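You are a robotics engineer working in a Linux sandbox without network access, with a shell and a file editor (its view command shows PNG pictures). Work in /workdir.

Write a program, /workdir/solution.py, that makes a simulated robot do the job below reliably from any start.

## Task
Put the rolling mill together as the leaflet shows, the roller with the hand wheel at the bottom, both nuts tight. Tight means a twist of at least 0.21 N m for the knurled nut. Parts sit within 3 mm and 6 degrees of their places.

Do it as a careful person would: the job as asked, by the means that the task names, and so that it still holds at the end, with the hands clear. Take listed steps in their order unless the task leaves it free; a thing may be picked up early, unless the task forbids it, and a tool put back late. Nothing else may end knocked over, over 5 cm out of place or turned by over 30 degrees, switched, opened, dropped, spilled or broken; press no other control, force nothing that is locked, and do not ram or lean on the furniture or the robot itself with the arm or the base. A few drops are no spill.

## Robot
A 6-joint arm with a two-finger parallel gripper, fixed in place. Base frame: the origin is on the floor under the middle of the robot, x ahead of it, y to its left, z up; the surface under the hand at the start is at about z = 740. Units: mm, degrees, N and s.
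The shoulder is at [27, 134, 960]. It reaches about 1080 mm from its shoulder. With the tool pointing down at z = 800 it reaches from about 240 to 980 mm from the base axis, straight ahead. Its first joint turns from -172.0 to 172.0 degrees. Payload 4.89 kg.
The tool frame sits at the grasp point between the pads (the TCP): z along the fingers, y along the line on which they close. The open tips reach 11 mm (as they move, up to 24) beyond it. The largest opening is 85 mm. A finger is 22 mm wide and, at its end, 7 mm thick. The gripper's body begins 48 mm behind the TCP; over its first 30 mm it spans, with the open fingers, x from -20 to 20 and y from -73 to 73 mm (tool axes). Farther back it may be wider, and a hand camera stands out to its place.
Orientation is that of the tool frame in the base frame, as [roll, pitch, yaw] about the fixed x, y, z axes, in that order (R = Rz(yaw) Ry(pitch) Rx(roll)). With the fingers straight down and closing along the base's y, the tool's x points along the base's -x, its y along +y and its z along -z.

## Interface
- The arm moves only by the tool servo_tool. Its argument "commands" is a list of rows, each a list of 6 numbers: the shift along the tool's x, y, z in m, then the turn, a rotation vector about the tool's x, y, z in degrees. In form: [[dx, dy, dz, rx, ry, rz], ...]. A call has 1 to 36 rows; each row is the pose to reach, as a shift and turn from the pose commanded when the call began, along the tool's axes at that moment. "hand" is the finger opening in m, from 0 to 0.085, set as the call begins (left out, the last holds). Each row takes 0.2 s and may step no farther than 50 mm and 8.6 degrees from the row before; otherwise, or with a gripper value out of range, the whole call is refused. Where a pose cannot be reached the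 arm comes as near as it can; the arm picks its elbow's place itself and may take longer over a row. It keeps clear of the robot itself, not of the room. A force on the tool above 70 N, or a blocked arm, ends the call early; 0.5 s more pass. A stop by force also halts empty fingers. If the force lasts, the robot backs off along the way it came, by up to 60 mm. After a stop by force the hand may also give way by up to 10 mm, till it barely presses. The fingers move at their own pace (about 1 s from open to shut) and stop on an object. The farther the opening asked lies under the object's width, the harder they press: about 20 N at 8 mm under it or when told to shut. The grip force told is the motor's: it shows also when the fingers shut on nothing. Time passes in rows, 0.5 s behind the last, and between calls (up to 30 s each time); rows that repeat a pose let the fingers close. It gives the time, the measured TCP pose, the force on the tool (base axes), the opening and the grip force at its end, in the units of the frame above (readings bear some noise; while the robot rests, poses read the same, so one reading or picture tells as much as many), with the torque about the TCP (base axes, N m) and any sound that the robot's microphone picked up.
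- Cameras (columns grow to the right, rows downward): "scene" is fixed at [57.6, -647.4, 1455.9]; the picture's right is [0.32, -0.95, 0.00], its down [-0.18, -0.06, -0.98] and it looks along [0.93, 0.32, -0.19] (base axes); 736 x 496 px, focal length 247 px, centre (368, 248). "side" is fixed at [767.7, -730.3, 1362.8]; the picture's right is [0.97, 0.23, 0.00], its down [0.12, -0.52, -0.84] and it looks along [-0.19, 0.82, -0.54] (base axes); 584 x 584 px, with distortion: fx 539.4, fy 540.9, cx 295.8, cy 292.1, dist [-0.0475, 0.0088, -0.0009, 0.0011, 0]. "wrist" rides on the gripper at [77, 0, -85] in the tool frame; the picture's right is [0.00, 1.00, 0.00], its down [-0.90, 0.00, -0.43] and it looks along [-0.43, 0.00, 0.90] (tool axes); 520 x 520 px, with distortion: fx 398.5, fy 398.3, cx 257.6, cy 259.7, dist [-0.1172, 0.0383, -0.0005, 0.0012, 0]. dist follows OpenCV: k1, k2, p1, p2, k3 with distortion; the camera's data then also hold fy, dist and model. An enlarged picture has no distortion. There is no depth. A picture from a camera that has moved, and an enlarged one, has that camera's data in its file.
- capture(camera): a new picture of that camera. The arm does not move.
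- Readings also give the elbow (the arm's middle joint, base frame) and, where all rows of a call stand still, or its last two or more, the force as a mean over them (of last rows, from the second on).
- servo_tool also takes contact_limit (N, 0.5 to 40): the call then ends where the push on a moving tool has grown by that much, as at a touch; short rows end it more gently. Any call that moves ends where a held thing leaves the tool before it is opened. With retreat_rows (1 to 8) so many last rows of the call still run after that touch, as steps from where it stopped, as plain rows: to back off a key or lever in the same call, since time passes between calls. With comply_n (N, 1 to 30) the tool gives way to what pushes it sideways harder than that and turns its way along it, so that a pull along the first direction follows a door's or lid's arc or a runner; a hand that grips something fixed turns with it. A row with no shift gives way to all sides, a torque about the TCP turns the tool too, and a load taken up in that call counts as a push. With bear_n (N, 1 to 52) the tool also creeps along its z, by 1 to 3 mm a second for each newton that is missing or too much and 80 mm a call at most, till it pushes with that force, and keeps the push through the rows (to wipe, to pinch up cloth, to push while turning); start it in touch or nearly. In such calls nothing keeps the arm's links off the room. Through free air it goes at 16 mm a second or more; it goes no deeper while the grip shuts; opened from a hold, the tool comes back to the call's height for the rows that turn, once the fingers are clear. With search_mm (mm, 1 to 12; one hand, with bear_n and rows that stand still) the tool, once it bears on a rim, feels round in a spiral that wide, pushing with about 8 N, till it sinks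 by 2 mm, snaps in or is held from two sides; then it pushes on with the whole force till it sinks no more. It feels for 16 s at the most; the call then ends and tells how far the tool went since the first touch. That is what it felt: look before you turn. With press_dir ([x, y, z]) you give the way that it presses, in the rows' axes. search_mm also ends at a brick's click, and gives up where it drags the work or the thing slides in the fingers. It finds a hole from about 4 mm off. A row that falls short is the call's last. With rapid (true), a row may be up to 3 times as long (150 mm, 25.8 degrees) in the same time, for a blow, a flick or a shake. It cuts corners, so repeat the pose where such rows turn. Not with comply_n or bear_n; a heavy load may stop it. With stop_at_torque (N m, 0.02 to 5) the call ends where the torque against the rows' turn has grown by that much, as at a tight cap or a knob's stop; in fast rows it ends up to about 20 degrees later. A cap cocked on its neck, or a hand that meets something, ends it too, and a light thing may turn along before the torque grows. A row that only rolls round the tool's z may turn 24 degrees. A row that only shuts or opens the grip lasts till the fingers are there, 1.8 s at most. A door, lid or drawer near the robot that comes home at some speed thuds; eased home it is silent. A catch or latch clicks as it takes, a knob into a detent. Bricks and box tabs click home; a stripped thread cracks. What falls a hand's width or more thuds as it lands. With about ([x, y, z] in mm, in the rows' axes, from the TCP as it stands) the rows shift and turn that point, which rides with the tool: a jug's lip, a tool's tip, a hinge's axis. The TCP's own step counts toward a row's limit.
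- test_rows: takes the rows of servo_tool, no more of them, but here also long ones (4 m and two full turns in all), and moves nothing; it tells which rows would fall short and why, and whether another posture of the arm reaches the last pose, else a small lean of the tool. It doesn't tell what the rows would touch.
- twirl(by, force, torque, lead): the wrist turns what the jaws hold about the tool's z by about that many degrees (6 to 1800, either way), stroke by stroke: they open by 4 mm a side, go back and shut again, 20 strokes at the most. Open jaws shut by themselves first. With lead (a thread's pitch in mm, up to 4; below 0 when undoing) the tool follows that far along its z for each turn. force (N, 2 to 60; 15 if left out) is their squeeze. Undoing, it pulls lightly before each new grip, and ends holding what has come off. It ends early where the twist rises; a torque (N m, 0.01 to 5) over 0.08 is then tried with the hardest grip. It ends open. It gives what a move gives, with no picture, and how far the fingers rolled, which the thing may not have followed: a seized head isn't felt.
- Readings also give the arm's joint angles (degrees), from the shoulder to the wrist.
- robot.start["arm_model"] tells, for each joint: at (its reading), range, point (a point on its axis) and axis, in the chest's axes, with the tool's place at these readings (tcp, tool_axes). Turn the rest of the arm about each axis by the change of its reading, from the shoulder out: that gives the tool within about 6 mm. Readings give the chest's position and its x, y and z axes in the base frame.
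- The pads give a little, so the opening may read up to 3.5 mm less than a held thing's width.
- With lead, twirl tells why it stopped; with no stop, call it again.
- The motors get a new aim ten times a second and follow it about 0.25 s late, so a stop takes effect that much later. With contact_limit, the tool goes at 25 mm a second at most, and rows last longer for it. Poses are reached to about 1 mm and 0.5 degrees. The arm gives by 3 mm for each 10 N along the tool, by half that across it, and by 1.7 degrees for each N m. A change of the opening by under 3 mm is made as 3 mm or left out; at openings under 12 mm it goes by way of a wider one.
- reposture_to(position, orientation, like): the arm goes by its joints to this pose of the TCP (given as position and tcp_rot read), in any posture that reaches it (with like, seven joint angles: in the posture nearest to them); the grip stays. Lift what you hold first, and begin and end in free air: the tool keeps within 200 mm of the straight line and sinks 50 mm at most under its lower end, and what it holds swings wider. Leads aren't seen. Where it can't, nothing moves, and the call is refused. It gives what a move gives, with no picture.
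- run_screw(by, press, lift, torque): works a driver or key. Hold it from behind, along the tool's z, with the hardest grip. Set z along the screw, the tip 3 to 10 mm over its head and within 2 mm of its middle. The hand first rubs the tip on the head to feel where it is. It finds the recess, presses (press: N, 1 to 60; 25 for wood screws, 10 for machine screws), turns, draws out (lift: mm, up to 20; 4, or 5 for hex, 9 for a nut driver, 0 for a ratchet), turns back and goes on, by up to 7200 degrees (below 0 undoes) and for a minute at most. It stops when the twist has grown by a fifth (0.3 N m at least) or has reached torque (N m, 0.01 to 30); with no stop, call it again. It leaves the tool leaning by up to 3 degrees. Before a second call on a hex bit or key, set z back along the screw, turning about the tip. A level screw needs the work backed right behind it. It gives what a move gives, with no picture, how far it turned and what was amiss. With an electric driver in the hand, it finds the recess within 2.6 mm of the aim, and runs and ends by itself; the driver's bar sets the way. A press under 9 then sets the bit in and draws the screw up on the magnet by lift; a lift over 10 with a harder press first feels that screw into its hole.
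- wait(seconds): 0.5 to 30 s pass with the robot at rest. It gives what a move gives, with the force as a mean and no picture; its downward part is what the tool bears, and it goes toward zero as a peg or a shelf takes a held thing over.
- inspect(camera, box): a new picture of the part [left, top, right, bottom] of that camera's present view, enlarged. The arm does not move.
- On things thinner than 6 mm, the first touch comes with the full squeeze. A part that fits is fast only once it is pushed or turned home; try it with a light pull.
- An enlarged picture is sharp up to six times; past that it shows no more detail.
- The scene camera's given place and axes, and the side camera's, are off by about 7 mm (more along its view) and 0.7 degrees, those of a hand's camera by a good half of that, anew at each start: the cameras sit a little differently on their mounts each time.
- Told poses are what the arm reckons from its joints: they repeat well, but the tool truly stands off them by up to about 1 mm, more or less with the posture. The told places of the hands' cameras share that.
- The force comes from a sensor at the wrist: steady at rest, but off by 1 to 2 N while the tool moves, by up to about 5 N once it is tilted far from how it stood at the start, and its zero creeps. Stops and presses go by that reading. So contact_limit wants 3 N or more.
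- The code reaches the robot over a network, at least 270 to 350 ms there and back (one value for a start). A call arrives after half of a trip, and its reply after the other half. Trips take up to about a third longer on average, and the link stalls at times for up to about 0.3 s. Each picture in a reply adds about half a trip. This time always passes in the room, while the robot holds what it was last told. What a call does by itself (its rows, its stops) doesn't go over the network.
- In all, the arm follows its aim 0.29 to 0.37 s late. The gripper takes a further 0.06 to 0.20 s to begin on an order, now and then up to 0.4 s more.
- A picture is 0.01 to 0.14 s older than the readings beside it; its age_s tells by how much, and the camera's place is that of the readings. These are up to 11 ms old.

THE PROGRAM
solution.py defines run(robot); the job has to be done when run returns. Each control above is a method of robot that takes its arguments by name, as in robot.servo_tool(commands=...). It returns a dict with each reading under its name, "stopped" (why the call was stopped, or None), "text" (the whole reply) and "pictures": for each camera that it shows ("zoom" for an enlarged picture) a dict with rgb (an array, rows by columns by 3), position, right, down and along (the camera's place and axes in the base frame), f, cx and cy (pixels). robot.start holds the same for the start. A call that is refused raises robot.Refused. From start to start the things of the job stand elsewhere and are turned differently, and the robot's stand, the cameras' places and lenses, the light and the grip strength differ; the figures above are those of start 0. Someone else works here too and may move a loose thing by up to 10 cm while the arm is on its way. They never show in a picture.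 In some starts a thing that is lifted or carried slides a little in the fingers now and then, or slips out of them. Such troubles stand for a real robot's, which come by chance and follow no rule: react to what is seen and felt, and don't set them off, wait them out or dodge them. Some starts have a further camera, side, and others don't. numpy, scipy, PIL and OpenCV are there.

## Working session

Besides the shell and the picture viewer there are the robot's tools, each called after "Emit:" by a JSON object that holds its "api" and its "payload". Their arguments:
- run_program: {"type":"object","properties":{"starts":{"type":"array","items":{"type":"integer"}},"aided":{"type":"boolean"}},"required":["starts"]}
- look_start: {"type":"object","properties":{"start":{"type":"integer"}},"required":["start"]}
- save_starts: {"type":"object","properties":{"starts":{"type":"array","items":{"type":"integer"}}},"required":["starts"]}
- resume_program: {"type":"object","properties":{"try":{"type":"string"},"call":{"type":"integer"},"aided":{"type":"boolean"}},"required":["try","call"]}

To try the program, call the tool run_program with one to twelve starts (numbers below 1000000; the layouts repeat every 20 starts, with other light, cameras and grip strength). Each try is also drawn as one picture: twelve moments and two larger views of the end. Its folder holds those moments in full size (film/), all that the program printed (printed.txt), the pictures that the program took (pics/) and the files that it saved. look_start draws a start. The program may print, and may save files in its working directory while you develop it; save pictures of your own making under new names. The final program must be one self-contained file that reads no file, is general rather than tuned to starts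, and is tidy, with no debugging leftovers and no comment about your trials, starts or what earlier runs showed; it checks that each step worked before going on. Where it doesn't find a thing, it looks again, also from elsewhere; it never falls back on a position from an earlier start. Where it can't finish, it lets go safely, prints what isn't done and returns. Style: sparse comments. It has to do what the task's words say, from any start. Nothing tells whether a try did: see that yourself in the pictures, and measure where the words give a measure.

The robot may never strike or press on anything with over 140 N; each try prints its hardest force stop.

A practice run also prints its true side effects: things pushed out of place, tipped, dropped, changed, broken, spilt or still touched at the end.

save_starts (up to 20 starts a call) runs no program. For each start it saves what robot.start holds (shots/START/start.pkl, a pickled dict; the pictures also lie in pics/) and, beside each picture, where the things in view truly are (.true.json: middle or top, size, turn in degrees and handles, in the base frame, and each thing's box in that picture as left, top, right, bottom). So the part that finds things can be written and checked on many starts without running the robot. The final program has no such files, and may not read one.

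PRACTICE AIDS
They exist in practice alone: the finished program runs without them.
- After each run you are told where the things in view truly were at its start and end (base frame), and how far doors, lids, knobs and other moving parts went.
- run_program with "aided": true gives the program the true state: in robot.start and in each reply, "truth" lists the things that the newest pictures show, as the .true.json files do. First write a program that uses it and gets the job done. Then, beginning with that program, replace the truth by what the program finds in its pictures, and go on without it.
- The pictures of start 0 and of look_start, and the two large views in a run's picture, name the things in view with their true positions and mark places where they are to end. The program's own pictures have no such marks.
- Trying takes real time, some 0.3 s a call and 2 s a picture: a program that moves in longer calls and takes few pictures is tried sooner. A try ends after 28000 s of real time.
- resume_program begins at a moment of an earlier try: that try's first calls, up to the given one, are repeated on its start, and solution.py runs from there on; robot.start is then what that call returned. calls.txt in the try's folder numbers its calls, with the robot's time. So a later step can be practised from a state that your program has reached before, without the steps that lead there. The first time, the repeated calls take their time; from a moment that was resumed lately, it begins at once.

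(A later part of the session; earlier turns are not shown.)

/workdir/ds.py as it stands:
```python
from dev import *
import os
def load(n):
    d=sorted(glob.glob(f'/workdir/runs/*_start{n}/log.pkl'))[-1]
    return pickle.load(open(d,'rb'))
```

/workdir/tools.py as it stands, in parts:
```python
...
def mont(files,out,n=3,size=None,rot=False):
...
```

View /workdir/tmp/m.png

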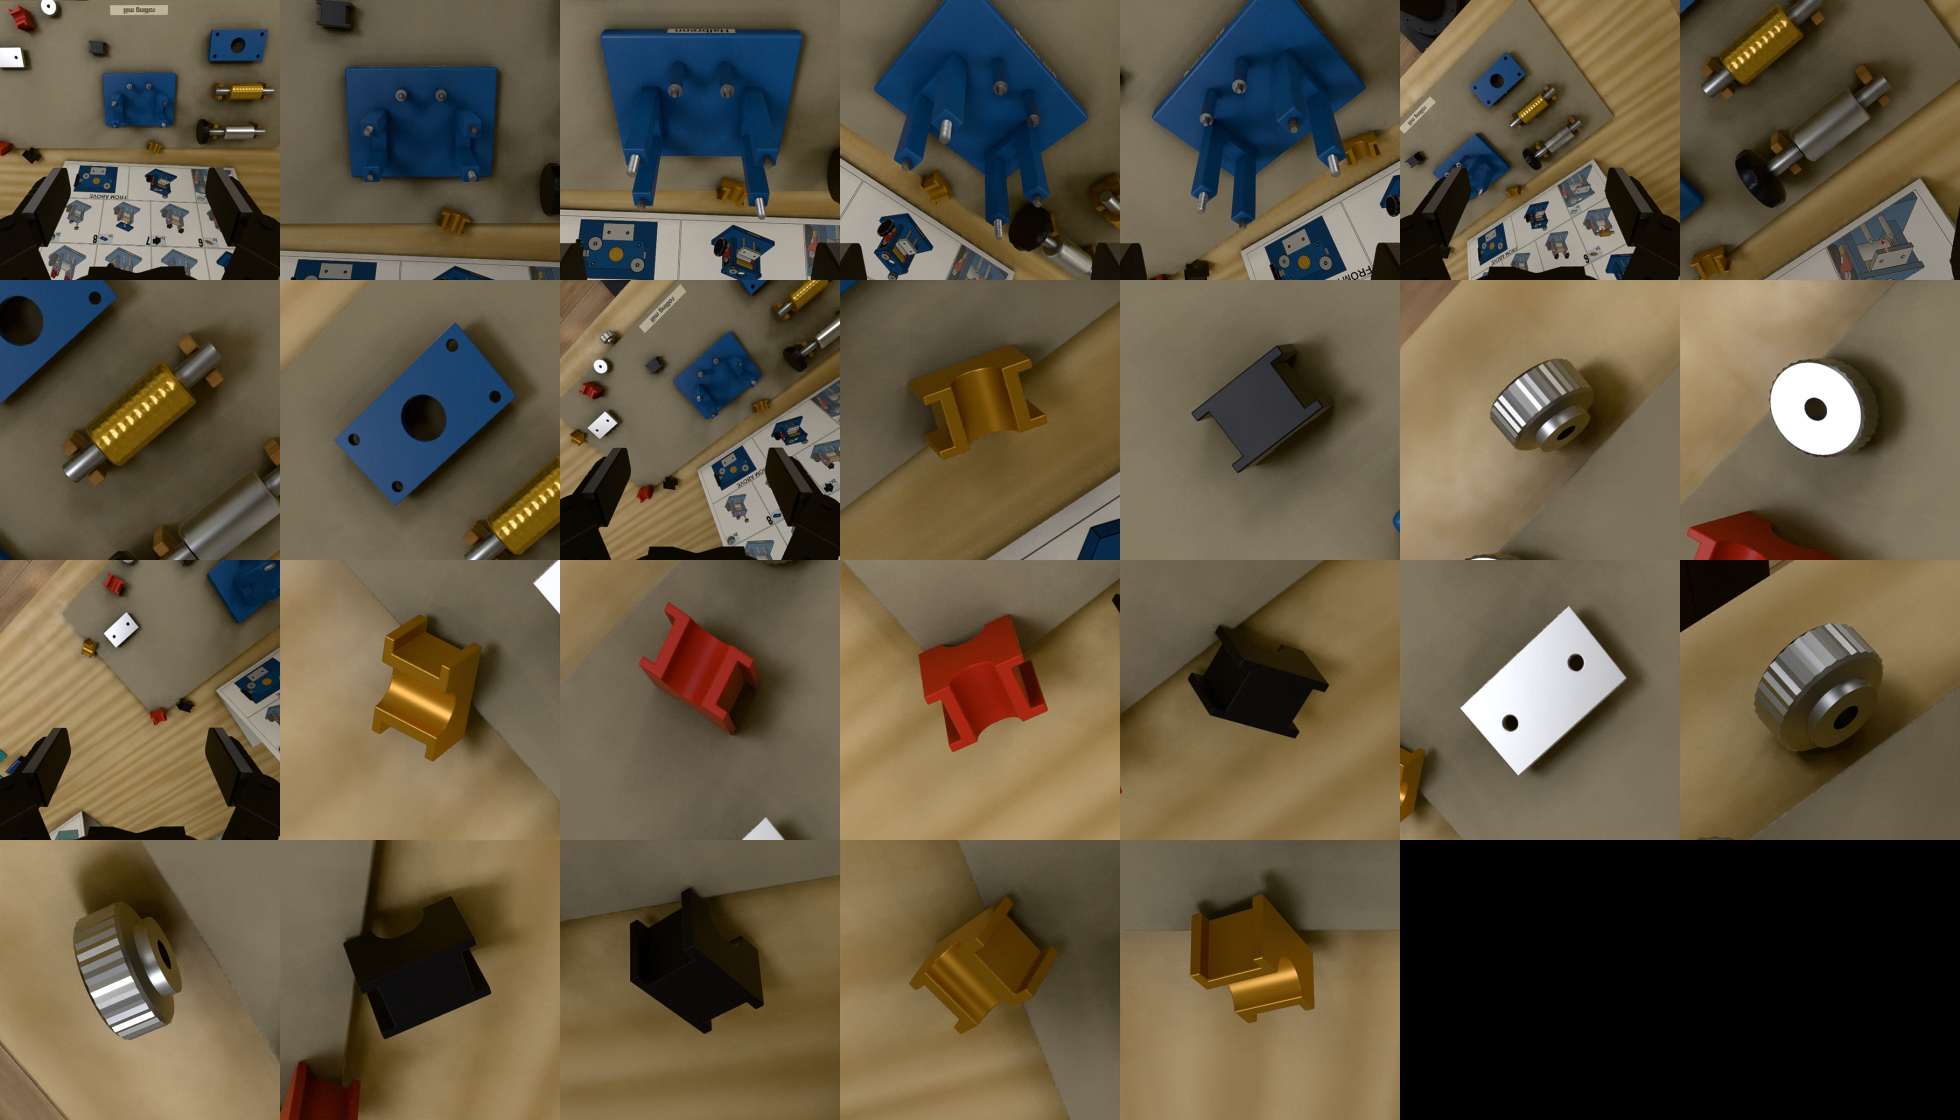

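View /workdir/tmp/m2.png

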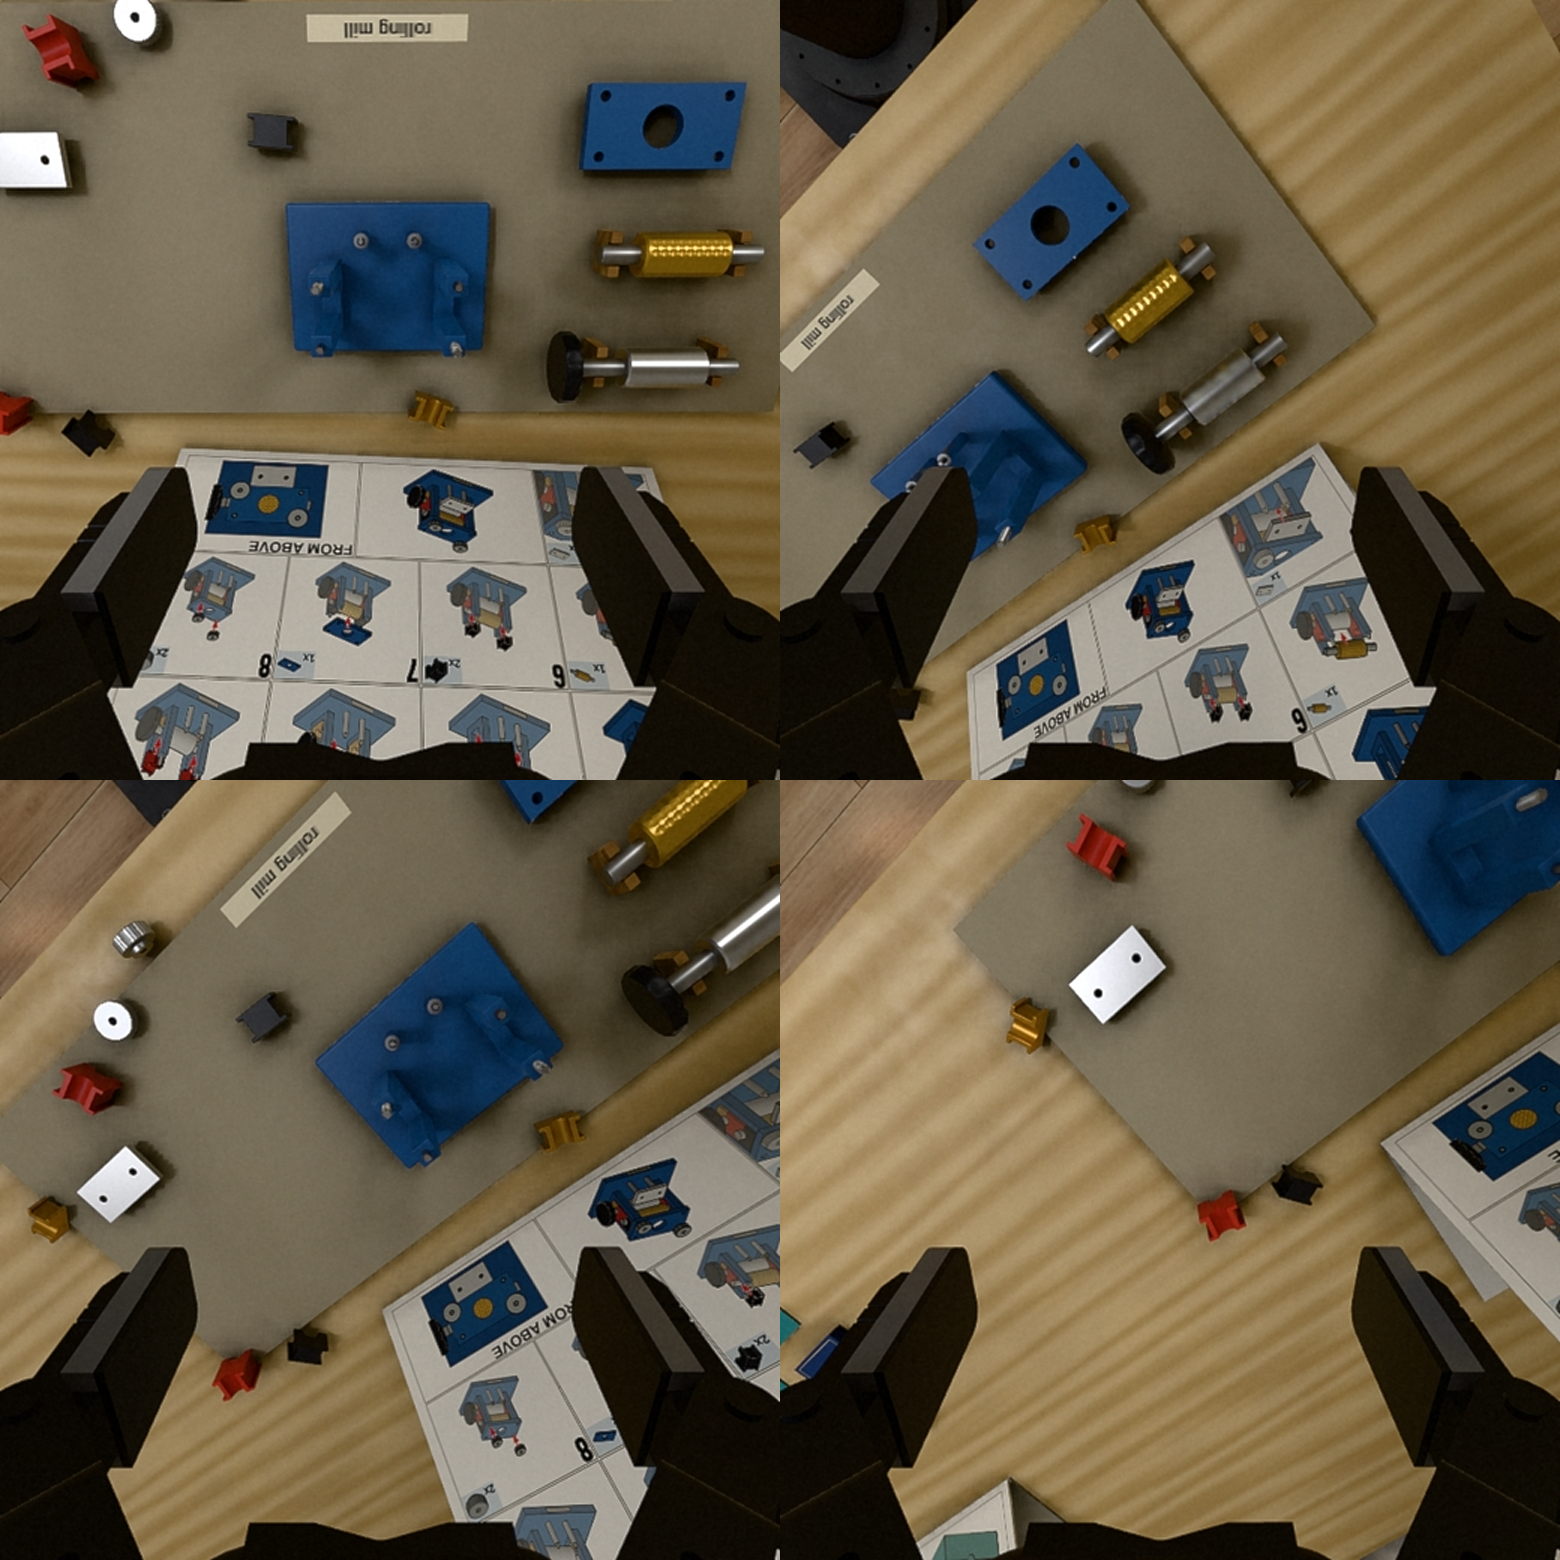

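Emit:
{"api": "run_program", "payload": {"starts": [100,101,103,104,105,106,107,108,109,110,111,112], "aided": true}}

```text
start 100: the program ran to its end; ended at 51 s after 42 calls; force stops 0; side effects: none; picture: runs/007_start100/film.png
truly, at the start (base frame, mm): bronze saddle middle [555.0, -88.0, 758.0], turned 17.0 degrees; bronze saddle middle [723.0, 52.0, 758.0], turned 114.0 degrees; spring block middle [672.0, -206.0, 765.0], turned -72.0 degrees; spring block middle [909.0, 5.0, 756.0], turned 149.0 degrees; pressure block middle [686.0, -16.0, 759.0], turned 0.0 degrees; pressure block middle [789.0, 85.0, 750.0], turned -86.0 degrees; plain roller middle [505.0, 262.0, 780.0], turned -136.0 degrees; pattern roller middle [436.0, 210.0, 780.0], turned -135.0 degrees; mill yoke middle [390.0, 136.0, 764.0], turned -45.0 degrees; feed table middle [723.0, -168.0, 763.0], turned -45.0 degrees; knurled nut middle [611.0, -153.0, 756.0], turned -60.0 degrees; knurled nut middle [671.0, -117.0, 756.0], turned -45.0 degrees; mill frame middle [599.0, 76.0, 808.0], turned -45.0 degrees; beige job board middle [574.0, 51.0, 760.0], turned -45.0 degrees
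truly, at the end (base frame, mm): bronze saddle middle [555.0, -88.0, 758.0], turned 17.0 degrees; bronze saddle middle [723.0, 52.0, 758.0], turned 114.0 degrees; spring block middle [672.0, -206.0, 765.0], turned -72.0 degrees; spring block middle [909.0, 5.0, 756.0], turned 149.0 degrees; pressure block middle [686.0, -16.0, 759.0], turned 0.0 degrees; pressure block middle [789.0, 85.0, 750.0], turned -86.0 degrees; plain roller middle [505.0, 262.0, 780.0], turned -136.0 degrees; pattern roller middle [436.0, 210.0, 780.0], turned -135.0 degrees; mill yoke middle [390.0, 136.0, 764.0], turned -45.0 degrees; feed table middle [723.0, -168.0, 763.0], turned -45.0 degrees; knurled nut middle [611.0, -153.0, 756.0], turned -60.0 degrees; knurled nut middle [671.0, -117.0, 756.0], turned -45.0 degrees; beige job board middle [574.0, 51.0, 760.0], turned -45.0 degrees; mill frame middle [599.0, 76.0, 808.0], turned -45.0 degrees
go 7 True None 2.5 [-5.  9. 86. 89. 91. -5.]
go 6 True None 5.9 [-15.  -1. 125. 137.  77. -44.]
go 8 True None 9.2 [ -19.   11.  106.  111.   73. -110.]
go 14 True None 13.8 [ -8.  -1. 127. 144.  88.  -8.]
go 6 True None 16.7 [ 12.  -7. 105.  91.  89.  13.]
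go 7 True None 21.8 [-10.  10.  87.  91.  91.  -9.]
go 6 True None 27.8 [-20.  38.  48.  79.  92. -20.]
go 8 True None 33.5 [ -8.  32.  97. 146.  82. -26.]
go 11 True None 37.5 [ -12.   40.   78.  114.   72. -102.]
go 4 True None 40.0 [ -22.   29.   93.  112.   74. -123.]
go 11 True None 44.0 [-14.  26.  99. 128.  88. -44.]
go 5 True None 46.7 [-39.  17. 117. 138.  72. -79.]
go 11 True None 50.6 [-29.  15. 125. 159.  90.   1.]
real 146.7737488746643

start 101: the program ran to its end; ended at 54 s after 42 calls; force stops 0; side effects: none; picture: runs/007_start101/film.png
truly, at the start (base frame, mm): bronze saddle middle [797.0, -110.0, 758.0], turned 50.0 degrees; bronze saddle middle [677.0, 258.0, 749.0], turned 63.0 degrees; spring block middle [565.0, 32.0, 765.0], turned -146.0 degrees; spring block middle [864.0, 81.0, 750.0], turned -174.0 degrees; pressure block middle [606.0, -36.0, 759.0], turned 46.0 degrees; pressure block middle [820.0, -17.0, 759.0], turned -173.0 degrees; plain roller middle [505.0, 333.0, 780.0], turned -136.0 degrees; pattern roller middle [436.0, 281.0, 780.0], turned -135.0 degrees; mill yoke middle [390.0, 206.0, 764.0], turned -45.0 degrees; feed table middle [723.0, -98.0, 763.0], turned -45.0 degrees; knurled nut middle [692.0, -31.0, 756.0], turned -8.0 degrees; knurled nut middle [695.0, -145.0, 756.0], turned -85.0 degrees
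truly, at the end (base frame, mm): bronze saddle middle [797.0, -110.0, 758.0], turned 50.0 degrees; bronze saddle middle [677.0, 258.0, 749.0], turned 63.0 degrees; spring block middle [565.0, 32.0, 765.0], turned -146.0 degrees; spring block middle [864.0, 81.0, 750.0], turned -174.0 degrees; pressure block middle [606.0, -36.0, 759.0], turned 46.0 degrees; pressure block middle [820.0, -17.0, 759.0], turned -173.0 degrees; plain roller middle [505.0, 333.0, 780.0], turned -136.0 degrees; pattern roller middle [436.0, 281.0, 780.0], turned -135.0 degrees; mill yoke middle [390.0, 206.0, 764.0], turned -45.0 degrees; feed table middle [723.0, -98.0, 763.0], turned -45.0 degrees; knurled nut middle [692.0, -31.0, 756.0], turned -8.0 degrees; knurled nut middle [695.0, -145.0, 756.0], turned -85.0 degrees; mill frame middle [599.0, 146.0, 808.0], turned -45.0 degrees; beige job board middle [574.0, 122.0, 760.0], turned -45.0 degrees; rolling mill leaflet middle [801.0, 324.0, 873.0], turned -46.0 degrees
go 13 True None 3.7 [ 1. 11. 84. 89. 88. 21.]
go 8 True None 7.8 [ -6.   1. 124. 140.  79. -34.]
go 8 True None 11.1 [ -11.   11.  107.  114.   72. -102.]
go 13 True None 15.5 [  2.   2. 124. 144.  90.   2.]
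go 6 True None 18.5 [ 21.  -2. 100.  92.  88.  21.]
go 7 True None 23.8 [-2. 12. 85. 90. 90. -2.]
go 7 True None 29.0 [-15.  36.  50.  80.  92. -14.]
go 7 True None 35.9 [ -4.  41.  83. 142.  89.  -4.]
go 11 True None 39.9 [-11.  46.  70. 118.  71. -80.]
go 7 True None 43.1 [ -26.   20.  106.  115.   75. -128.]
go 11 True None 47.0 [-27.  12. 126. 148.  74. -56.]
go 6 True None 50.0 [-16.  35.  91. 141.  79. -34.]
go 10 True None 53.8 [ -6.  38.  85. 137. 103.  42.]
real 143.45245718955994

start 103: the program ran to its end; ended at 51 s after 42 calls; force stops 0; side effects: none; picture: runs/007_start103/film.png
truly, at the start (base frame, mm): bronze saddle middle [773.0, -204.0, 758.0], turned 139.0 degrees; bronze saddle middle [746.0, 64.0, 758.0], turned 95.0 degrees; spring block middle [740.0, -57.0, 765.0], turned 57.0 degrees; spring block middle [755.0, 163.0, 761.0], turned 116.0 degrees; pressure block middle [537.0, 25.0, 759.0], turned -125.0 degrees; pressure block middle [834.0, -20.0, 759.0], turned 92.0 degrees; plain roller middle [540.0, 297.0, 780.0], turned -136.0 degrees; pattern roller middle [472.0, 245.0, 780.0], turned -135.0 degrees; mill yoke middle [426.0, 171.0, 764.0], turned -45.0 degrees; feed table middle [758.0, -133.0, 763.0], turned -45.0 degrees; knurled nut middle [598.0, -37.0, 756.0], turned -173.0 degrees; knurled nut middle [702.0, -186.0, 756.0], turned 127.0 degrees; mill frame middle [634.0, 111.0, 808.0], turned -45.0 degrees; beige job board middle [610.0, 86.0, 760.0], turned -45.0 degrees; rolling mill leaflet middle [860.0, 250.0, 873.0], turned -44.0 degrees
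truly, at the end (base frame, mm): bronze saddle middle [773.0, -204.0, 758.0], turned 139.0 degrees; bronze saddle middle [746.0, 64.0, 758.0], turned 95.0 degrees; spring block middle [740.0, -57.0, 765.0], turned 57.0 degrees; spring block middle [755.0, 163.0, 761.0], turned 116.0 degrees; pressure block middle [537.0, 25.0, 759.0], turned -125.0 degrees; pressure block middle [834.0, -20.0, 759.0], turned 92.0 degrees; plain roller middle [540.0, 297.0, 780.0], turned -136.0 degrees; pattern roller middle [472.0, 245.0, 780.0], turned -135.0 degrees; mill yoke middle [426.0, 171.0, 764.0], turned -45.0 degrees; feed table middle [758.0, -133.0, 763.0], turned -45.0 degrees; knurled nut middle [598.0, -37.0, 756.0], turned -173.0 degrees; knurled nut middle [702.0, -186.0, 756.0], turned 127.0 degrees; beige job board middle [610.0, 86.0, 760.0], turned -45.0 degrees; mill frame middle [634.0, 111.0, 808.0], turned -45.0 degrees; rolling mill leaflet middle [860.0, 250.0, 873.0], turned -44.0 degrees
go 4 True None 1.9 [-2. 15. 79. 88. 90. -2.]
go 6 True None 5.4 [-10.   5. 119. 138.  78. -38.]
go 8 True None 8.7 [ -14.   15.  101.  112.   72. -105.]
go 13 True None 13.1 [ -2.   5. 120. 144.  90.  -2.]
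go 6 True None 16.0 [16. -0. 98. 92. 88. 16.]
go 7 True None 21.1 [-5. 16. 80. 89. 91. -5.]
go 6 True None 26.8 [-16.  44.  37.  74.  92. -16.]
go 10 True None 33.5 [  3.  30. 100. 149.  91.   2.]
go 11 True None 37.5 [ -5.  33.  92. 129.  72. -74.]
go 7 True None 40.8 [ -26.    8.  125.  128.   72. -106.]
go 10 True None 44.5 [ -16.   18.  108.  108.   86. -167.]
go 2 True None 46.7 [ -22.   25.   97.  105.   84. -162.]
go 10 True None 50.4 [-29.  15. 117. 129.  72. -99.]
real 137.36614203453064

start 104: the program ran to its end; ended at 55 s after 42 calls; force stops 0; side effects: none; picture: runs/007_start104/film.png
truly, at the start (base frame, mm): bronze saddle middle [523.0, 67.0, 758.0], turned 178.0 degrees; bronze saddle middle [684.0, 239.0, 755.0], turned 167.0 degrees; spring block middle [486.0, -55.0, 750.0], turned -31.0 degrees; spring block middle [849.0, 7.0, 765.0], turned 105.0 degrees; pressure block middle [795.0, -121.0, 759.0], turned -59.0 degrees; pressure block middle [718.0, 151.0, 759.0], turned -141.0 degrees; plain roller middle [505.0, 333.0, 780.0], turned -136.0 degrees; pattern roller middle [436.0, 281.0, 780.0], turned -135.0 degrees; mill yoke middle [390.0, 206.0, 764.0], turned -45.0 degrees; feed table middle [723.0, -98.0, 763.0], turned -45.0 degrees; knurled nut middle [658.0, -57.0, 756.0], turned 5.0 degrees; knurled nut middle [653.0, -151.0, 756.0], turned 173.0 degrees; mill frame middle [599.0, 146.0, 808.0], turned -45.0 degrees; beige job board middle [574.0, 122.0, 760.0], turned -45.0 degrees; rolling mill leaflet middle [787.0, 323.0, 873.0], turned -46.0 degrees
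truly, at the end (base frame, mm): bronze saddle middle [523.0, 67.0, 758.0], turned 178.0 degrees; bronze saddle middle [684.0, 239.0, 755.0], turned 167.0 degrees; spring block middle [486.0, -55.0, 750.0], turned -31.0 degrees; spring block middle [849.0, 7.0, 765.0], turned 105.0 degrees; pressure block middle [795.0, -121.0, 759.0], turned -59.0 degrees; pressure block middle [718.0, 151.0, 759.0], turned -141.0 degrees; plain roller middle [505.0, 333.0, 780.0], turned -136.0 degrees; pattern roller middle [436.0, 281.0, 780.0], turned -135.0 degrees; mill yoke middle [390.0, 206.0, 764.0], turned -45.0 degrees; feed table middle [723.0, -98.0, 763.0], turned -45.0 degrees; knurled nut middle [658.0, -57.0, 756.0], turned 5.0 degrees; knurled nut middle [653.0, -151.0, 756.0], turned 173.0 degrees; mill frame middle [599.0, 146.0, 808.0], turned -45.0 degrees; beige job board middle [574.0, 122.0, 760.0], turned -45.0 degrees; rolling mill leaflet middle [787.0, 323.0, 873.0], turned -46.0 degrees
go 4 True None 1.8 [ 2. 11. 84. 89. 90.  2.]
go 6 True None 5.3 [ -6.   1. 124. 140.  79. -34.]
go 8 True None 8.6 [ -11.   11.  107.  114.   72. -102.]
go 14 True None 13.1 [  2.   2. 124. 145.  90.   2.]
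go 6 True None 16.0 [21. -2. 99. 91. 88. 21.]
go 7 True None 21.2 [-2. 12. 85. 90. 90. -2.]
go 7 True None 27.2 [-15.  36.  50.  80.  92. -15.]
go 10 True None 34.1 [  8.  25. 109. 153.  86. -12.]
go 11 True None 38.0 [ 17.  31.  96. 134. 107.  66.]
go 10 True None 41.9 [-13.   5. 135. 147. 107.  66.]
go 11 True None 45.8 [-16.  13. 117. 118. 103. 136.]
go 9 True None 49.4 [  9.  38.  80. 111. 107. 110.]
go 15 True None 54.1 [  4.  27. 106. 150.  96.  19.]
real 144.7170979976654

start 105: the program ran to its end; ended at 50 s after 42 calls; force stops 0; side effects: none; picture: runs/007_start105/film.png
truly, at the start (base frame, mm): bronze saddle middle [950.0, -189.0, 756.0], turned 76.0 degrees; bronze saddle middle [809.0, -4.0, 758.0], turned 116.0 degrees; spring block middle [581.0, -91.0, 765.0], turned 90.0 degrees; spring block middle [884.0, -1.0, 765.0], turned -141.0 degrees; pressure block middle [718.0, -103.0, 759.0], turned -124.0 degrees; pressure block middle [871.0, 49.0, 755.0], turned -35.0 degrees; plain roller middle [611.0, 227.0, 780.0], turned -136.0 degrees; pattern roller middle [542.0, 175.0, 780.0], turned -135.0 degrees; mill yoke middle [496.0, 100.0, 764.0], turned -45.0 degrees; feed table middle [829.0, -204.0, 763.0], turned -45.0 degrees; knurled nut middle [728.0, -173.0, 756.0], turned 165.0 degrees; knurled nut middle [746.0, -250.0, 756.0], turned 41.0 degrees
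truly, at the end (base frame, mm): bronze saddle middle [950.0, -189.0, 756.0], turned 76.0 degrees; bronze saddle middle [809.0, -4.0, 758.0], turned 116.0 degrees; spring block middle [581.0, -91.0, 765.0], turned 90.0 degrees; spring block middle [884.0, -1.0, 765.0], turned -141.0 degrees; pressure block middle [718.0, -103.0, 759.0], turned -124.0 degrees; pressure block middle [871.0, 49.0, 755.0], turned -35.0 degrees; plain roller middle [611.0, 227.0, 780.0], turned -136.0 degrees; pattern roller middle [542.0, 175.0, 780.0], turned -135.0 degrees; mill yoke middle [496.0, 100.0, 764.0], turned -45.0 degrees; feed table middle [829.0, -204.0, 763.0], turned -45.0 degrees; knurled nut middle [728.0, -173.0, 756.0], turned 165.0 degrees; knurled nut middle [746.0, -250.0, 756.0], turned 41.0 degrees; mill frame middle [705.0, 40.0, 808.0], turned -45.0 degrees; beige job board middle [680.0, 16.0, 760.0], turned -45.0 degrees; rolling mill leaflet middle [883.0, 235.0, 873.0], turned -44.0 degrees
go 13 True None 3.7 [-7. 24. 67. 84. 91. -8.]
go 6 True None 6.9 [-16.  13. 109. 135.  77. -44.]
go 8 True None 10.1 [ -19.   24.   88.  107.   72. -110.]
go 14 True None 14.5 [-10.  12. 111. 142.  87.  -9.]
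go 6 True None 17.3 [ 6.  4. 94. 91. 89.  6.]
go 7 True None 22.1 [-11.  25.  67.  86.  91. -11.]
go 5 True None 27.9 [-23.  36.  54.  95.  88. -23.]
go 8 True None 33.0 [ -9.  41.  81. 139.  81. -28.]
go 10 True None 36.6 [ -1.  45.  72. 130. 104.  48.]
go 6 True None 39.5 [-18.  55.  54. 127.  97.  21.]
go 10 True None 43.0 [-26.  56.  50. 118.  75. -54.]
go 6 True None 45.9 [-29.  26. 103. 136.  72. -68.]
go 11 True None 49.7 [-19.  25. 108. 151.  94.  11.]
real 144.2006163597107

start 106: the program ran to its end; ended at 47 s after 40 calls; force stops 0; side effects: none; picture: runs/007_start106/film.png
truly, at the start (base frame, mm): bronze saddle middle [663.0, -91.0, 758.0], turned 81.0 degrees; bronze saddle middle [1044.0, -51.0, 755.0], turned 178.0 degrees; spring block middle [882.0, -277.0, 765.0], turned 142.0 degrees; spring block middle [917.0, 35.0, 765.0], turned -95.0 degrees; pressure block middle [790.0, -175.0, 759.0], turned 40.0 degrees; pressure block middle [933.0, -45.0, 759.0], turned -56.0 degrees; plain roller middle [681.0, 227.0, 780.0], turned -136.0 degrees; pattern roller middle [613.0, 175.0, 780.0], turned -135.0 degrees; mill yoke middle [567.0, 100.0, 764.0], turned -45.0 degrees; feed table middle [899.0, -204.0, 763.0], turned -45.0 degrees; knurled nut middle [842.0, -93.0, 756.0], turned 40.0 degrees; knurled nut middle [844.0, -251.0, 756.0], turned 57.0 degrees; beige job board middle [751.0, 16.0, 760.0], turned -45.0 degrees; mill frame middle [776.0, 40.0, 808.0], turned -45.0 degrees
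truly, at the end (base frame, mm): bronze saddle middle [663.0, -91.0, 758.0], turned 81.0 degrees; bronze saddle middle [1044.0, -51.0, 755.0], turned 178.0 degrees; spring block middle [882.0, -277.0, 765.0], turned 142.0 degrees; spring block middle [917.0, 35.0, 765.0], turned -95.0 degrees; pressure block middle [790.0, -175.0, 759.0], turned 40.0 degrees; pressure block middle [933.0, -45.0, 759.0], turned -56.0 degrees; plain roller middle [681.0, 227.0, 780.0], turned -136.0 degrees; pattern roller middle [613.0, 175.0, 780.0], turned -135.0 degrees; mill yoke middle [567.0, 100.0, 764.0], turned -45.0 degrees; feed table middle [899.0, -204.0, 763.0], turned -45.0 degrees; knurled nut middle [842.0, -93.0, 756.0], turned 40.0 degrees; knurled nut middle [844.0, -251.0, 756.0], turned 57.0 degrees; mill frame middle [776.0, 40.0, 808.0], turned -45.0 degrees; beige job board middle [751.0, 16.0, 760.0], turned -45.0 degrees; rolling mill leaflet middle [908.0, 279.0, 873.0], turned -40.0 degrees
go 9 True None 2.9 [-7. 35. 50. 79. 91. -7.]
go 6 True None 6.4 [-14.  22.  97. 132.  77. -43.]
go 8 True None 9.8 [ -17.   34.   74.  102.   72. -108.]
go 13 True None 14.1 [ -9.  21. 100. 139.  87.  -8.]
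go 6 True None 16.9 [ 6. 13. 83. 90. 90.  5.]
go 7 True None 22.0 [-10.  37.  49.  79.  91. -10.]
go 6 True None 27.8 [-21.  50.  29.  85.  88. -21.]
go 8 True None 33.5 [-12.  68.  29. 115.  86. -11.]
no view
go 8 True None 36.8 [-27.  34.  94. 144.  82. -26.]
go 10 True None 40.5 [-18.  38.  85. 135. 104.  50.]
go 5 True None 43.2 [ -7.  54.  55. 120. 105.  52.]
go 10 True None 46.9 [-15.  48.  66. 131.  82. -24.]
real 135.355295419693

start 107: the program ran to its end; ended at 49 s after 42 calls; force stops 0; side effects: none; picture: runs/007_start107/film.png
truly, at the start (base frame, mm): bronze saddle middle [294.0, -487.0, 758.0], turned 61.0 degrees; bronze saddle middle [616.0, -666.0, 750.0], turned 18.0 degrees; spring block middle [334.0, -610.0, 765.0], turned 89.0 degrees; spring block middle [615.0, -601.0, 756.0], turned -80.0 degrees; pressure block middle [310.0, -804.0, 759.0], turned 120.0 degrees; pressure block middle [666.0, -767.0, 750.0], turned 131.0 degrees; plain roller middle [542.0, -322.0, 780.0], turned 179.0 degrees; pattern roller middle [457.0, -310.0, 780.0], turned -180.0 degrees; mill yoke middle [372.0, -330.0, 764.0], turned -90.0 degrees; feed table middle [392.0, -780.0, 763.0], turned -90.0 degrees; knurled nut middle [365.0, -662.0, 756.0], turned -45.0 degrees; knurled nut middle [336.0, -732.0, 756.0], turned -102.0 degrees
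truly, at the end (base frame, mm): bronze saddle middle [294.0, -487.0, 758.0], turned 61.0 degrees; bronze saddle middle [616.0, -666.0, 750.0], turned 18.0 degrees; spring block middle [334.0, -610.0, 765.0], turned 89.0 degrees; spring block middle [615.0, -601.0, 756.0], turned -80.0 degrees; pressure block middle [310.0, -804.0, 759.0], turned 120.0 degrees; pressure block middle [666.0, -767.0, 750.0], turned 131.0 degrees; plain roller middle [542.0, -322.0, 780.0], turned 179.0 degrees; pattern roller middle [457.0, -310.0, 780.0], turned -180.0 degrees; mill yoke middle [372.0, -330.0, 764.0], turned -90.0 degrees; feed table middle [392.0, -780.0, 763.0], turned -90.0 degrees; knurled nut middle [365.0, -662.0, 756.0], turned -45.0 degrees; knurled nut middle [336.0, -732.0, 756.0], turned -102.0 degrees; beige job board middle [442.0, -520.0, 760.0], turned -90.0 degrees; mill frame middle [477.0, -520.0, 808.0], turned -90.0 degrees
go 12 True None 3.5 [-60.  25.  66.  88.  96. -60.]
go 4 True None 6.3 [-73.  22.  93. 116.  72. -88.]
go 5 True None 9.0 [ -72.   30.   79.  100.   73. -118.]
go 13 True None 13.3 [-66.  15. 108. 140.  83. -21.]
go 6 True None 16.1 [-51.   3.  95.  92.  91. -11.]
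go 7 True None 21.0 [-64.  29.  61.  84.  93. -24.]
go 5 True None 26.5 [-73.  44.  41.  90.  88. -13.]
go 8 True None 31.9 [-59.  48.  69. 135.  90.   1.]
go 11 True None 35.8 [-66.  53.  56. 114.  72. -75.]
go 7 True None 38.9 [ -84.   39.   78.  112.   72. -104.]
go 11 True None 42.7 [-80.  31.  98. 146.  81. -28.]
go 4 True None 45.1 [-85.  44.  75. 136.  83. -24.]
go 10 True None 48.8 [-77.  49.  64. 124. 104.  52.]
real 140.08143663406372

start 108: the program ran to its end; ended at 55 s after 42 calls; force stops 0; side effects: none; picture: runs/007_start108/film.png
truly, at the start (base frame, mm): bronze saddle middle [535.0, 81.0, 758.0], turned 117.0 degrees; bronze saddle middle [994.0, -76.0, 755.0], turned -65.0 degrees; spring block middle [663.0, -175.0, 765.0], turned -8.0 degrees; spring block middle [870.0, 61.0, 756.0], turned 27.0 degrees; pressure block middle [858.0, -149.0, 759.0], turned 7.0 degrees; pressure block middle [764.0, 142.0, 759.0], turned 87.0 degrees; plain roller middle [575.0, 262.0, 780.0], turned -136.0 degrees; pattern roller middle [507.0, 210.0, 780.0], turned -135.0 degrees; mill yoke middle [461.0, 136.0, 764.0], turned -45.0 degrees; feed table middle [793.0, -168.0, 763.0], turned -45.0 degrees; knurled nut middle [667.0, -90.0, 756.0], turned 156.0 degrees; knurled nut middle [736.0, -132.0, 756.0], turned -67.0 degrees
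truly, at the end (base frame, mm): bronze saddle middle [535.0, 81.0, 758.0], turned 117.0 degrees; bronze saddle middle [994.0, -76.0, 755.0], turned -65.0 degrees; spring block middle [663.0, -175.0, 765.0], turned -8.0 degrees; spring block middle [870.0, 61.0, 756.0], turned 27.0 degrees; pressure block middle [858.0, -149.0, 759.0], turned 7.0 degrees; pressure block middle [764.0, 142.0, 759.0], turned 87.0 degrees; plain roller middle [575.0, 262.0, 780.0], turned -136.0 degrees; pattern roller middle [507.0, 210.0, 780.0], turned -135.0 degrees; mill yoke middle [461.0, 136.0, 764.0], turned -45.0 degrees; feed table middle [793.0, -168.0, 763.0], turned -45.0 degrees; knurled nut middle [667.0, -90.0, 756.0], turned 156.0 degrees; knurled nut middle [736.0, -132.0, 756.0], turned -67.0 degrees; beige job board middle [645.0, 51.0, 760.0], turned -45.0 degrees; mill frame middle [670.0, 76.0, 808.0], turned -45.0 degrees; rolling mill leaflet middle [847.0, 270.0, 873.0], turned -45.0 degrees
go 11 True None 3.3 [-5. 19. 74. 86. 90. -4.]
go 6 True None 6.8 [-13.   9. 114. 137.  78. -42.]
go 8 True None 10.2 [ -17.   20.   95.  109.   72. -108.]
go 13 True None 14.6 [ -6.   9. 116. 143.  88.  -6.]
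go 6 True None 17.5 [11.  2. 96. 92. 89. 11.]
go 7 True None 23.5 [-8. 21. 73. 87. 91. -8.]
go 6 True None 29.2 [-18.  54.  18.  67.  94. -38.]
go 7 True None 35.1 [-16.  59.  46. 120.  79. -35.]
go 10 True None 38.9 [ -9.  63.  37. 115. 102.  39.]
go 10 True None 42.6 [  8.  36.  86. 129. 107.  67.]
go 14 True None 47.2 [ -3.  30. 100. 146.  82. -27.]
go 8 True None 50.6 [-28.  20. 116. 148.  76. -47.]
go 11 True None 54.6 [-16.  22. 114. 151. 100.  33.]
real 156.63546681404114

start 109: the program ran to its end; ended at 48 s after 42 calls; force stops 0; side effects: none; picture: runs/007_start109/film.png
truly, at the start (base frame, mm): bronze saddle middle [611.0, -88.0, 758.0], turned -69.0 degrees; bronze saddle middle [868.0, -99.0, 758.0], turned -102.0 degrees; spring block middle [798.0, -332.0, 765.0], turned 133.0 degrees; spring block middle [707.0, 113.0, 765.0], turned -83.0 degrees; pressure block middle [762.0, -295.0, 759.0], turned -14.0 degrees; pressure block middle [961.0, -185.0, 755.0], turned 78.0 degrees; plain roller middle [575.0, 191.0, 780.0], turned -136.0 degrees; pattern roller middle [507.0, 139.0, 780.0], turned -135.0 degrees; mill yoke middle [461.0, 65.0, 764.0], turned -45.0 degrees; feed table middle [793.0, -239.0, 763.0], turned -45.0 degrees; knurled nut middle [721.0, -169.0, 756.0], turned 136.0 degrees; knurled nut middle [661.0, -260.0, 752.0], turned 165.0 degrees; mill frame middle [670.0, 5.0, 808.0], turned -45.0 degrees; beige job board middle [645.0, -20.0, 760.0], turned -45.0 degrees
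truly, at the end (base frame, mm): bronze saddle middle [611.0, -88.0, 758.0], turned -69.0 degrees; bronze saddle middle [868.0, -99.0, 758.0], turned -102.0 degrees; spring block middle [798.0, -332.0, 765.0], turned 133.0 degrees; spring block middle [707.0, 113.0, 765.0], turned -83.0 degrees; pressure block middle [762.0, -295.0, 759.0], turned -14.0 degrees; pressure block middle [961.0, -185.0, 755.0], turned 78.0 degrees; plain roller middle [575.0, 191.0, 780.0], turned -136.0 degrees; pattern roller middle [507.0, 139.0, 780.0], turned -135.0 degrees; mill yoke middle [461.0, 65.0, 764.0], turned -45.0 degrees; feed table middle [793.0, -239.0, 763.0], turned -45.0 degrees; knurled nut middle [721.0, -169.0, 756.0], turned 136.0 degrees; knurled nut middle [661.0, -260.0, 752.0], turned 165.0 degrees; mill frame middle [670.0, 5.0, 808.0], turned -45.0 degrees; beige job board middle [645.0, -20.0, 760.0], turned -45.0 degrees; rolling mill leaflet middle [778.0, 245.0, 873.0], turned -46.0 degrees
go 5 True None 2.1 [-11.  18.  75.  87.  91. -11.]
go 6 True None 5.3 [-21.   9. 114. 135.  76. -50.]
go 8 True None 8.4 [ -23.   21.   93.  106.   73. -114.]
go 13 True None 12.6 [-15.   8. 117. 143.  85. -14.]
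go 6 True None 15.4 [  2.  -2. 100.  91.  89.   2.]
go 7 True None 20.2 [-15.  20.  74.  88.  92. -14.]
go 5 True None 24.6 [-26.  32.  60.  97.  88. -26.]
go 7 True None 30.7 [-22.  55.  54. 127.  83. -21.]
go 11 True None 34.4 [-15.  63.  37. 111. 105.  53.]
go 8 True None 37.6 [-27.  30.  98. 134. 108.  72.]
go 11 True None 41.5 [-36.  24. 112. 155.  88.  -6.]
go 3 True None 43.7 [-27.  27. 107. 152.  88.  -6.]
go 11 True None 47.5 [-34.  30.  96. 128.  72. -84.]
real 139.49420619010925

start 110: the program ran to its end; ended at 53 s after 42 calls; force stops 0; side effects: none; picture: runs/007_start110/film.png
truly, at the start (base frame, mm): bronze saddle middle [565.0, 95.0, 758.0], turned -8.0 degrees; bronze saddle middle [871.0, 141.0, 749.0], turned -140.0 degrees; spring block middle [687.0, -16.0, 765.0], turned -136.0 degrees; spring block middle [800.0, 201.0, 761.0], turned -15.0 degrees; pressure block middle [713.0, -165.0, 755.0], turned -40.0 degrees; pressure block middle [757.0, 264.0, 750.0], turned -100.0 degrees; plain roller middle [611.0, 297.0, 780.0], turned -136.0 degrees; pattern roller middle [542.0, 245.0, 780.0], turned -135.0 degrees; mill yoke middle [496.0, 171.0, 764.0], turned -45.0 degrees; feed table middle [829.0, -133.0, 763.0], turned -45.0 degrees; knurled nut middle [646.0, -101.0, 753.0], turned -37.0 degrees; knurled nut middle [758.0, -37.0, 756.0], turned -80.0 degrees; mill frame middle [705.0, 111.0, 808.0], turned -45.0 degrees; beige job board middle [680.0, 86.0, 760.0], turned -45.0 degrees; rolling mill leaflet middle [892.0, 298.0, 873.0], turned -45.0 degrees
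truly, at the end (base frame, mm): bronze saddle middle [565.0, 95.0, 758.0], turned -8.0 degrees; bronze saddle middle [871.0, 141.0, 749.0], turned -140.0 degrees; spring block middle [687.0, -16.0, 765.0], turned -136.0 degrees; spring block middle [800.0, 201.0, 761.0], turned -15.0 degrees; pressure block middle [713.0, -165.0, 755.0], turned -40.0 degrees; pressure block middle [757.0, 264.0, 750.0], turned -100.0 degrees; plain roller middle [611.0, 297.0, 780.0], turned -136.0 degrees; pattern roller middle [542.0, 245.0, 780.0], turned -135.0 degrees; mill yoke middle [496.0, 171.0, 764.0], turned -45.0 degrees; feed table middle [829.0, -133.0, 763.0], turned -45.0 degrees; knurled nut middle [646.0, -101.0, 753.0], turned -37.0 degrees; knurled nut middle [758.0, -37.0, 756.0], turned -80.0 degrees; beige job board middle [680.0, 86.0, 760.0], turned -45.0 degrees; mill frame middle [705.0, 111.0, 808.0], turned -45.0 degrees
go 3 True None 1.6 [-1. 25. 66. 84. 90. -1.]
go 6 True None 5.1 [ -8.  14. 109. 138.  78. -37.]
go 8 True None 8.4 [ -12.   24.   89.  109.   72. -103.]
go 13 True None 12.8 [ -2.  14. 110. 142.  89.  -2.]
go 6 True None 15.7 [14.  8. 90. 92. 89. 14.]
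go 7 True None 21.5 [-5. 26. 66. 85. 90. -5.]
go 6 True None 28.2 [-18.  34.  57.  96.  88. -18.]
go 12 True None 34.0 [  9.  34.  95. 148.  87. -10.]
go 11 True None 37.9 [  3.  39.  82. 121.  71. -87.]
go 12 True None 42.0 [ -30.   27.   97.  112.   76. -132.]
go 10 True None 45.8 [-31.  18. 117. 145.  74. -60.]
go 3 True None 48.1 [-32.  26. 105. 143.  75. -51.]
go 10 True None 51.8 [-22.  28. 105. 149.  98.  27.]
real 144.36922812461853

start 111: the program ran to its end; ended at 56 s after 42 calls; force stops 0; side effects: none; picture: runs/007_start111/film.png
truly, at the start (base frame, mm): bronze saddle middle [681.0, -59.0, 758.0], turned 140.0 degrees; bronze saddle middle [1030.0, -191.0, 753.0], turned 152.0 degrees; spring block middle [743.0, -265.0, 761.0], turned 123.0 degrees; spring block middle [934.0, 20.0, 750.0], turned -172.0 degrees; pressure block middle [729.0, -217.0, 759.0], turned 99.0 degrees; pressure block middle [827.0, 111.0, 750.0], turned 69.0 degrees; plain roller middle [646.0, 191.0, 780.0], turned -136.0 degrees; pattern roller middle [578.0, 139.0, 780.0], turned -135.0 degrees; mill yoke middle [532.0, 65.0, 764.0], turned -45.0 degrees; feed table middle [864.0, -239.0, 763.0], turned -45.0 degrees; knurled nut middle [784.0, -151.0, 756.0], turned -150.0 degrees; knurled nut middle [781.0, -307.0, 753.0], turned 23.0 degrees; rolling mill leaflet middle [917.0, 205.0, 873.0], turned -46.0 degrees
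truly, at the end (base frame, mm): bronze saddle middle [681.0, -59.0, 758.0], turned 140.0 degrees; bronze saddle middle [1030.0, -191.0, 753.0], turned 152.0 degrees; spring block middle [743.0, -265.0, 761.0], turned 123.0 degrees; spring block middle [934.0, 20.0, 750.0], turned -172.0 degrees; pressure block middle [729.0, -217.0, 759.0], turned 99.0 degrees; pressure block middle [827.0, 111.0, 750.0], turned 69.0 degrees; plain roller middle [646.0, 191.0, 780.0], turned -136.0 degrees; pattern roller middle [578.0, 139.0, 780.0], turned -135.0 degrees; mill yoke middle [532.0, 65.0, 764.0], turned -45.0 degrees; feed table middle [864.0, -239.0, 763.0], turned -45.0 degrees; knurled nut middle [784.0, -151.0, 756.0], turned -150.0 degrees; knurled nut middle [781.0, -307.0, 753.0], turned 23.0 degrees; mill frame middle [740.0, 5.0, 808.0], turned -45.0 degrees; beige job board middle [716.0, -20.0, 760.0], turned -45.0 degrees; rolling mill leaflet middle [917.0, 205.0, 873.0], turned -46.0 degrees
go 10 True None 3.1 [-10.  29.  60.  82.  91. -10.]
go 6 True None 6.7 [-18.  18. 103. 133.  76. -47.]
go 9 True None 10.3 [ -20.   30.   79.  102.   73. -111.]
go 13 True None 14.7 [-13.  17. 106. 141.  86. -12.]
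go 6 True None 17.7 [ 2.  7. 90. 91. 90.  2.]
go 7 True None 23.1 [-13.  31.  58.  83.  92. -13.]
go 5 True None 29.2 [-24.  44.  40.  89.  88. -24.]
go 7 True None 35.2 [-37.  38.  86. 139.  79. -36.]
go 10 True None 39.0 [-28.  41.  82. 137. 102.  41.]
go 10 True None 42.8 [ -8.  49.  68. 135.  88.  -8.]
go 11 True None 46.7 [-14.  56.  49. 107.  72. -83.]
go 7 True None 50.1 [-23.  73.  18. 105.  77. -41.]
go 16 True None 55.1 [  -8.   69.   38.  129.  120. -129.]
real 145.63470578193665

start 112: the program ran to its end; ended at 53 s after 42 calls; force stops 0; side effects: none; picture: runs/007_start112/film.png
truly, at the start (base frame, mm): bronze saddle middle [703.0, -170.0, 758.0], turned -57.0 degrees; bronze saddle middle [1060.0, -45.0, 749.0], turned 142.0 degrees; spring block middle [890.0, -301.0, 765.0], turned 13.0 degrees; spring block middle [926.0, -37.0, 765.0], turned 96.0 degrees; pressure block middle [725.0, -110.0, 759.0], turned 21.0 degrees; pressure block middle [884.0, 55.0, 750.0], turned -106.0 degrees; plain roller middle [646.0, 191.0, 780.0], turned -136.0 degrees; pattern roller middle [578.0, 139.0, 780.0], turned -135.0 degrees; mill yoke middle [532.0, 65.0, 764.0], turned -45.0 degrees; feed table middle [864.0, -239.0, 763.0], turned -45.0 degrees; knurled nut middle [729.0, -257.0, 752.0], turned 171.0 degrees; knurled nut middle [817.0, -312.0, 756.0], turned 73.0 degrees
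truly, at the end (base frame, mm): bronze saddle middle [703.0, -170.0, 758.0], turned -57.0 degrees; bronze saddle middle [1060.0, -45.0, 749.0], turned 142.0 degrees; spring block middle [890.0, -301.0, 765.0], turned 13.0 degrees; spring block middle [926.0, -37.0, 765.0], turned 96.0 degrees; pressure block middle [725.0, -110.0, 759.0], turned 21.0 degrees; pressure block middle [884.0, 55.0, 750.0], turned -106.0 degrees; plain roller middle [646.0, 191.0, 780.0], turned -136.0 degrees; pattern roller middle [578.0, 139.0, 780.0], turned -135.0 degrees; mill yoke middle [532.0, 65.0, 764.0], turned -45.0 degrees; feed table middle [864.0, -239.0, 763.0], turned -45.0 degrees; knurled nut middle [729.0, -257.0, 752.0], turned 171.0 degrees; knurled nut middle [817.0, -312.0, 756.0], turned 73.0 degrees; rolling mill leaflet middle [928.0, 192.0, 873.0], turned -45.0 degrees; mill frame middle [740.0, 5.0, 808.0], turned -45.0 degrees; beige job board middle [716.0, -20.0, 760.0], turned -45.0 degrees
go 12 True None 3.5 [-10.  29.  60.  82.  91. -10.]
go 6 True None 7.0 [-18.  18. 102. 133.  76. -46.]
go 9 True None 10.4 [ -20.   30.   79.  102.   73. -112.]
go 13 True None 14.8 [-13.  16. 106. 141.  86. -13.]
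go 6 True None 17.8 [ 2.  7. 90. 90. 90.  3.]
go 7 True None 23.1 [-13.  31.  58.  82.  92. -13.]
go 5 True None 29.3 [-24.  44.  40.  89.  88. -24.]
go 7 True None 35.3 [-37.  30. 100. 145.  79. -35.]
go 10 True None 39.0 [-26.  33.  94. 141. 102.  42.]
go 5 True None 41.7 [-12.  34.  89. 123. 109.  88.]
go 10 True None 45.5 [-19.  26. 107. 150.  94.  10.]
go 8 True None 48.9 [ -3.  43.  78. 139.  95.  16.]
go 10 True None 52.6 [-12.  45.  72. 126.  74. -60.]
real 149.25906896591187
```

```bash
cd /workdir; tail -qn1 runs/007*/printed.txt; grep -c "no " runs/007*/printed.txt
```

```text
real 146.7737488746643
real 143.45245718955994
real 137.36614203453064
real 144.7170979976654
real 144.2006163597107
real 135.355295419693
real 140.08143663406372
real 156.63546681404114
real 139.49420619010925
real 144.36922812461853
real 145.63470578193665
real 149.25906896591187
runs/007_start100/printed.txt:0
runs/007_start101/printed.txt:0
runs/007_start103/printed.txt:0
runs/007_start104/printed.txt:0
runs/007_start105/printed.txt:0
runs/007_start106/printed.txt:1
runs/007_start107/printed.txt:0
runs/007_start108/printed.txt:0
runs/007_start109/printed.txt:0
runs/007_start110/printed.txt:0
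runs/007_start111/printed.txt:0
runs/007_start112/printed.txt:0
```

```bash
cd /workdir && export OMP_NUM_THREADS=1 OPENBLAS_NUM_THREADS=1; python3 - <<'E'
from ds import *
ims=[]
for n in range(100,112):
    L=load(n)
    ims+=[v['pic']['rgb'][:,:,::-1].copy() for v in L['views'] if v['tag']=='survey' and v['x']==40]
mont(ims,'tmp/m.png',4,490)
import matplotlib; matplotlib.use('Agg')
E
```

```text
Traceback (most recent call last):
  File "<stdin>", line 7, in <module>
ModuleNotFoundError: No module named 'matplotlib'
```

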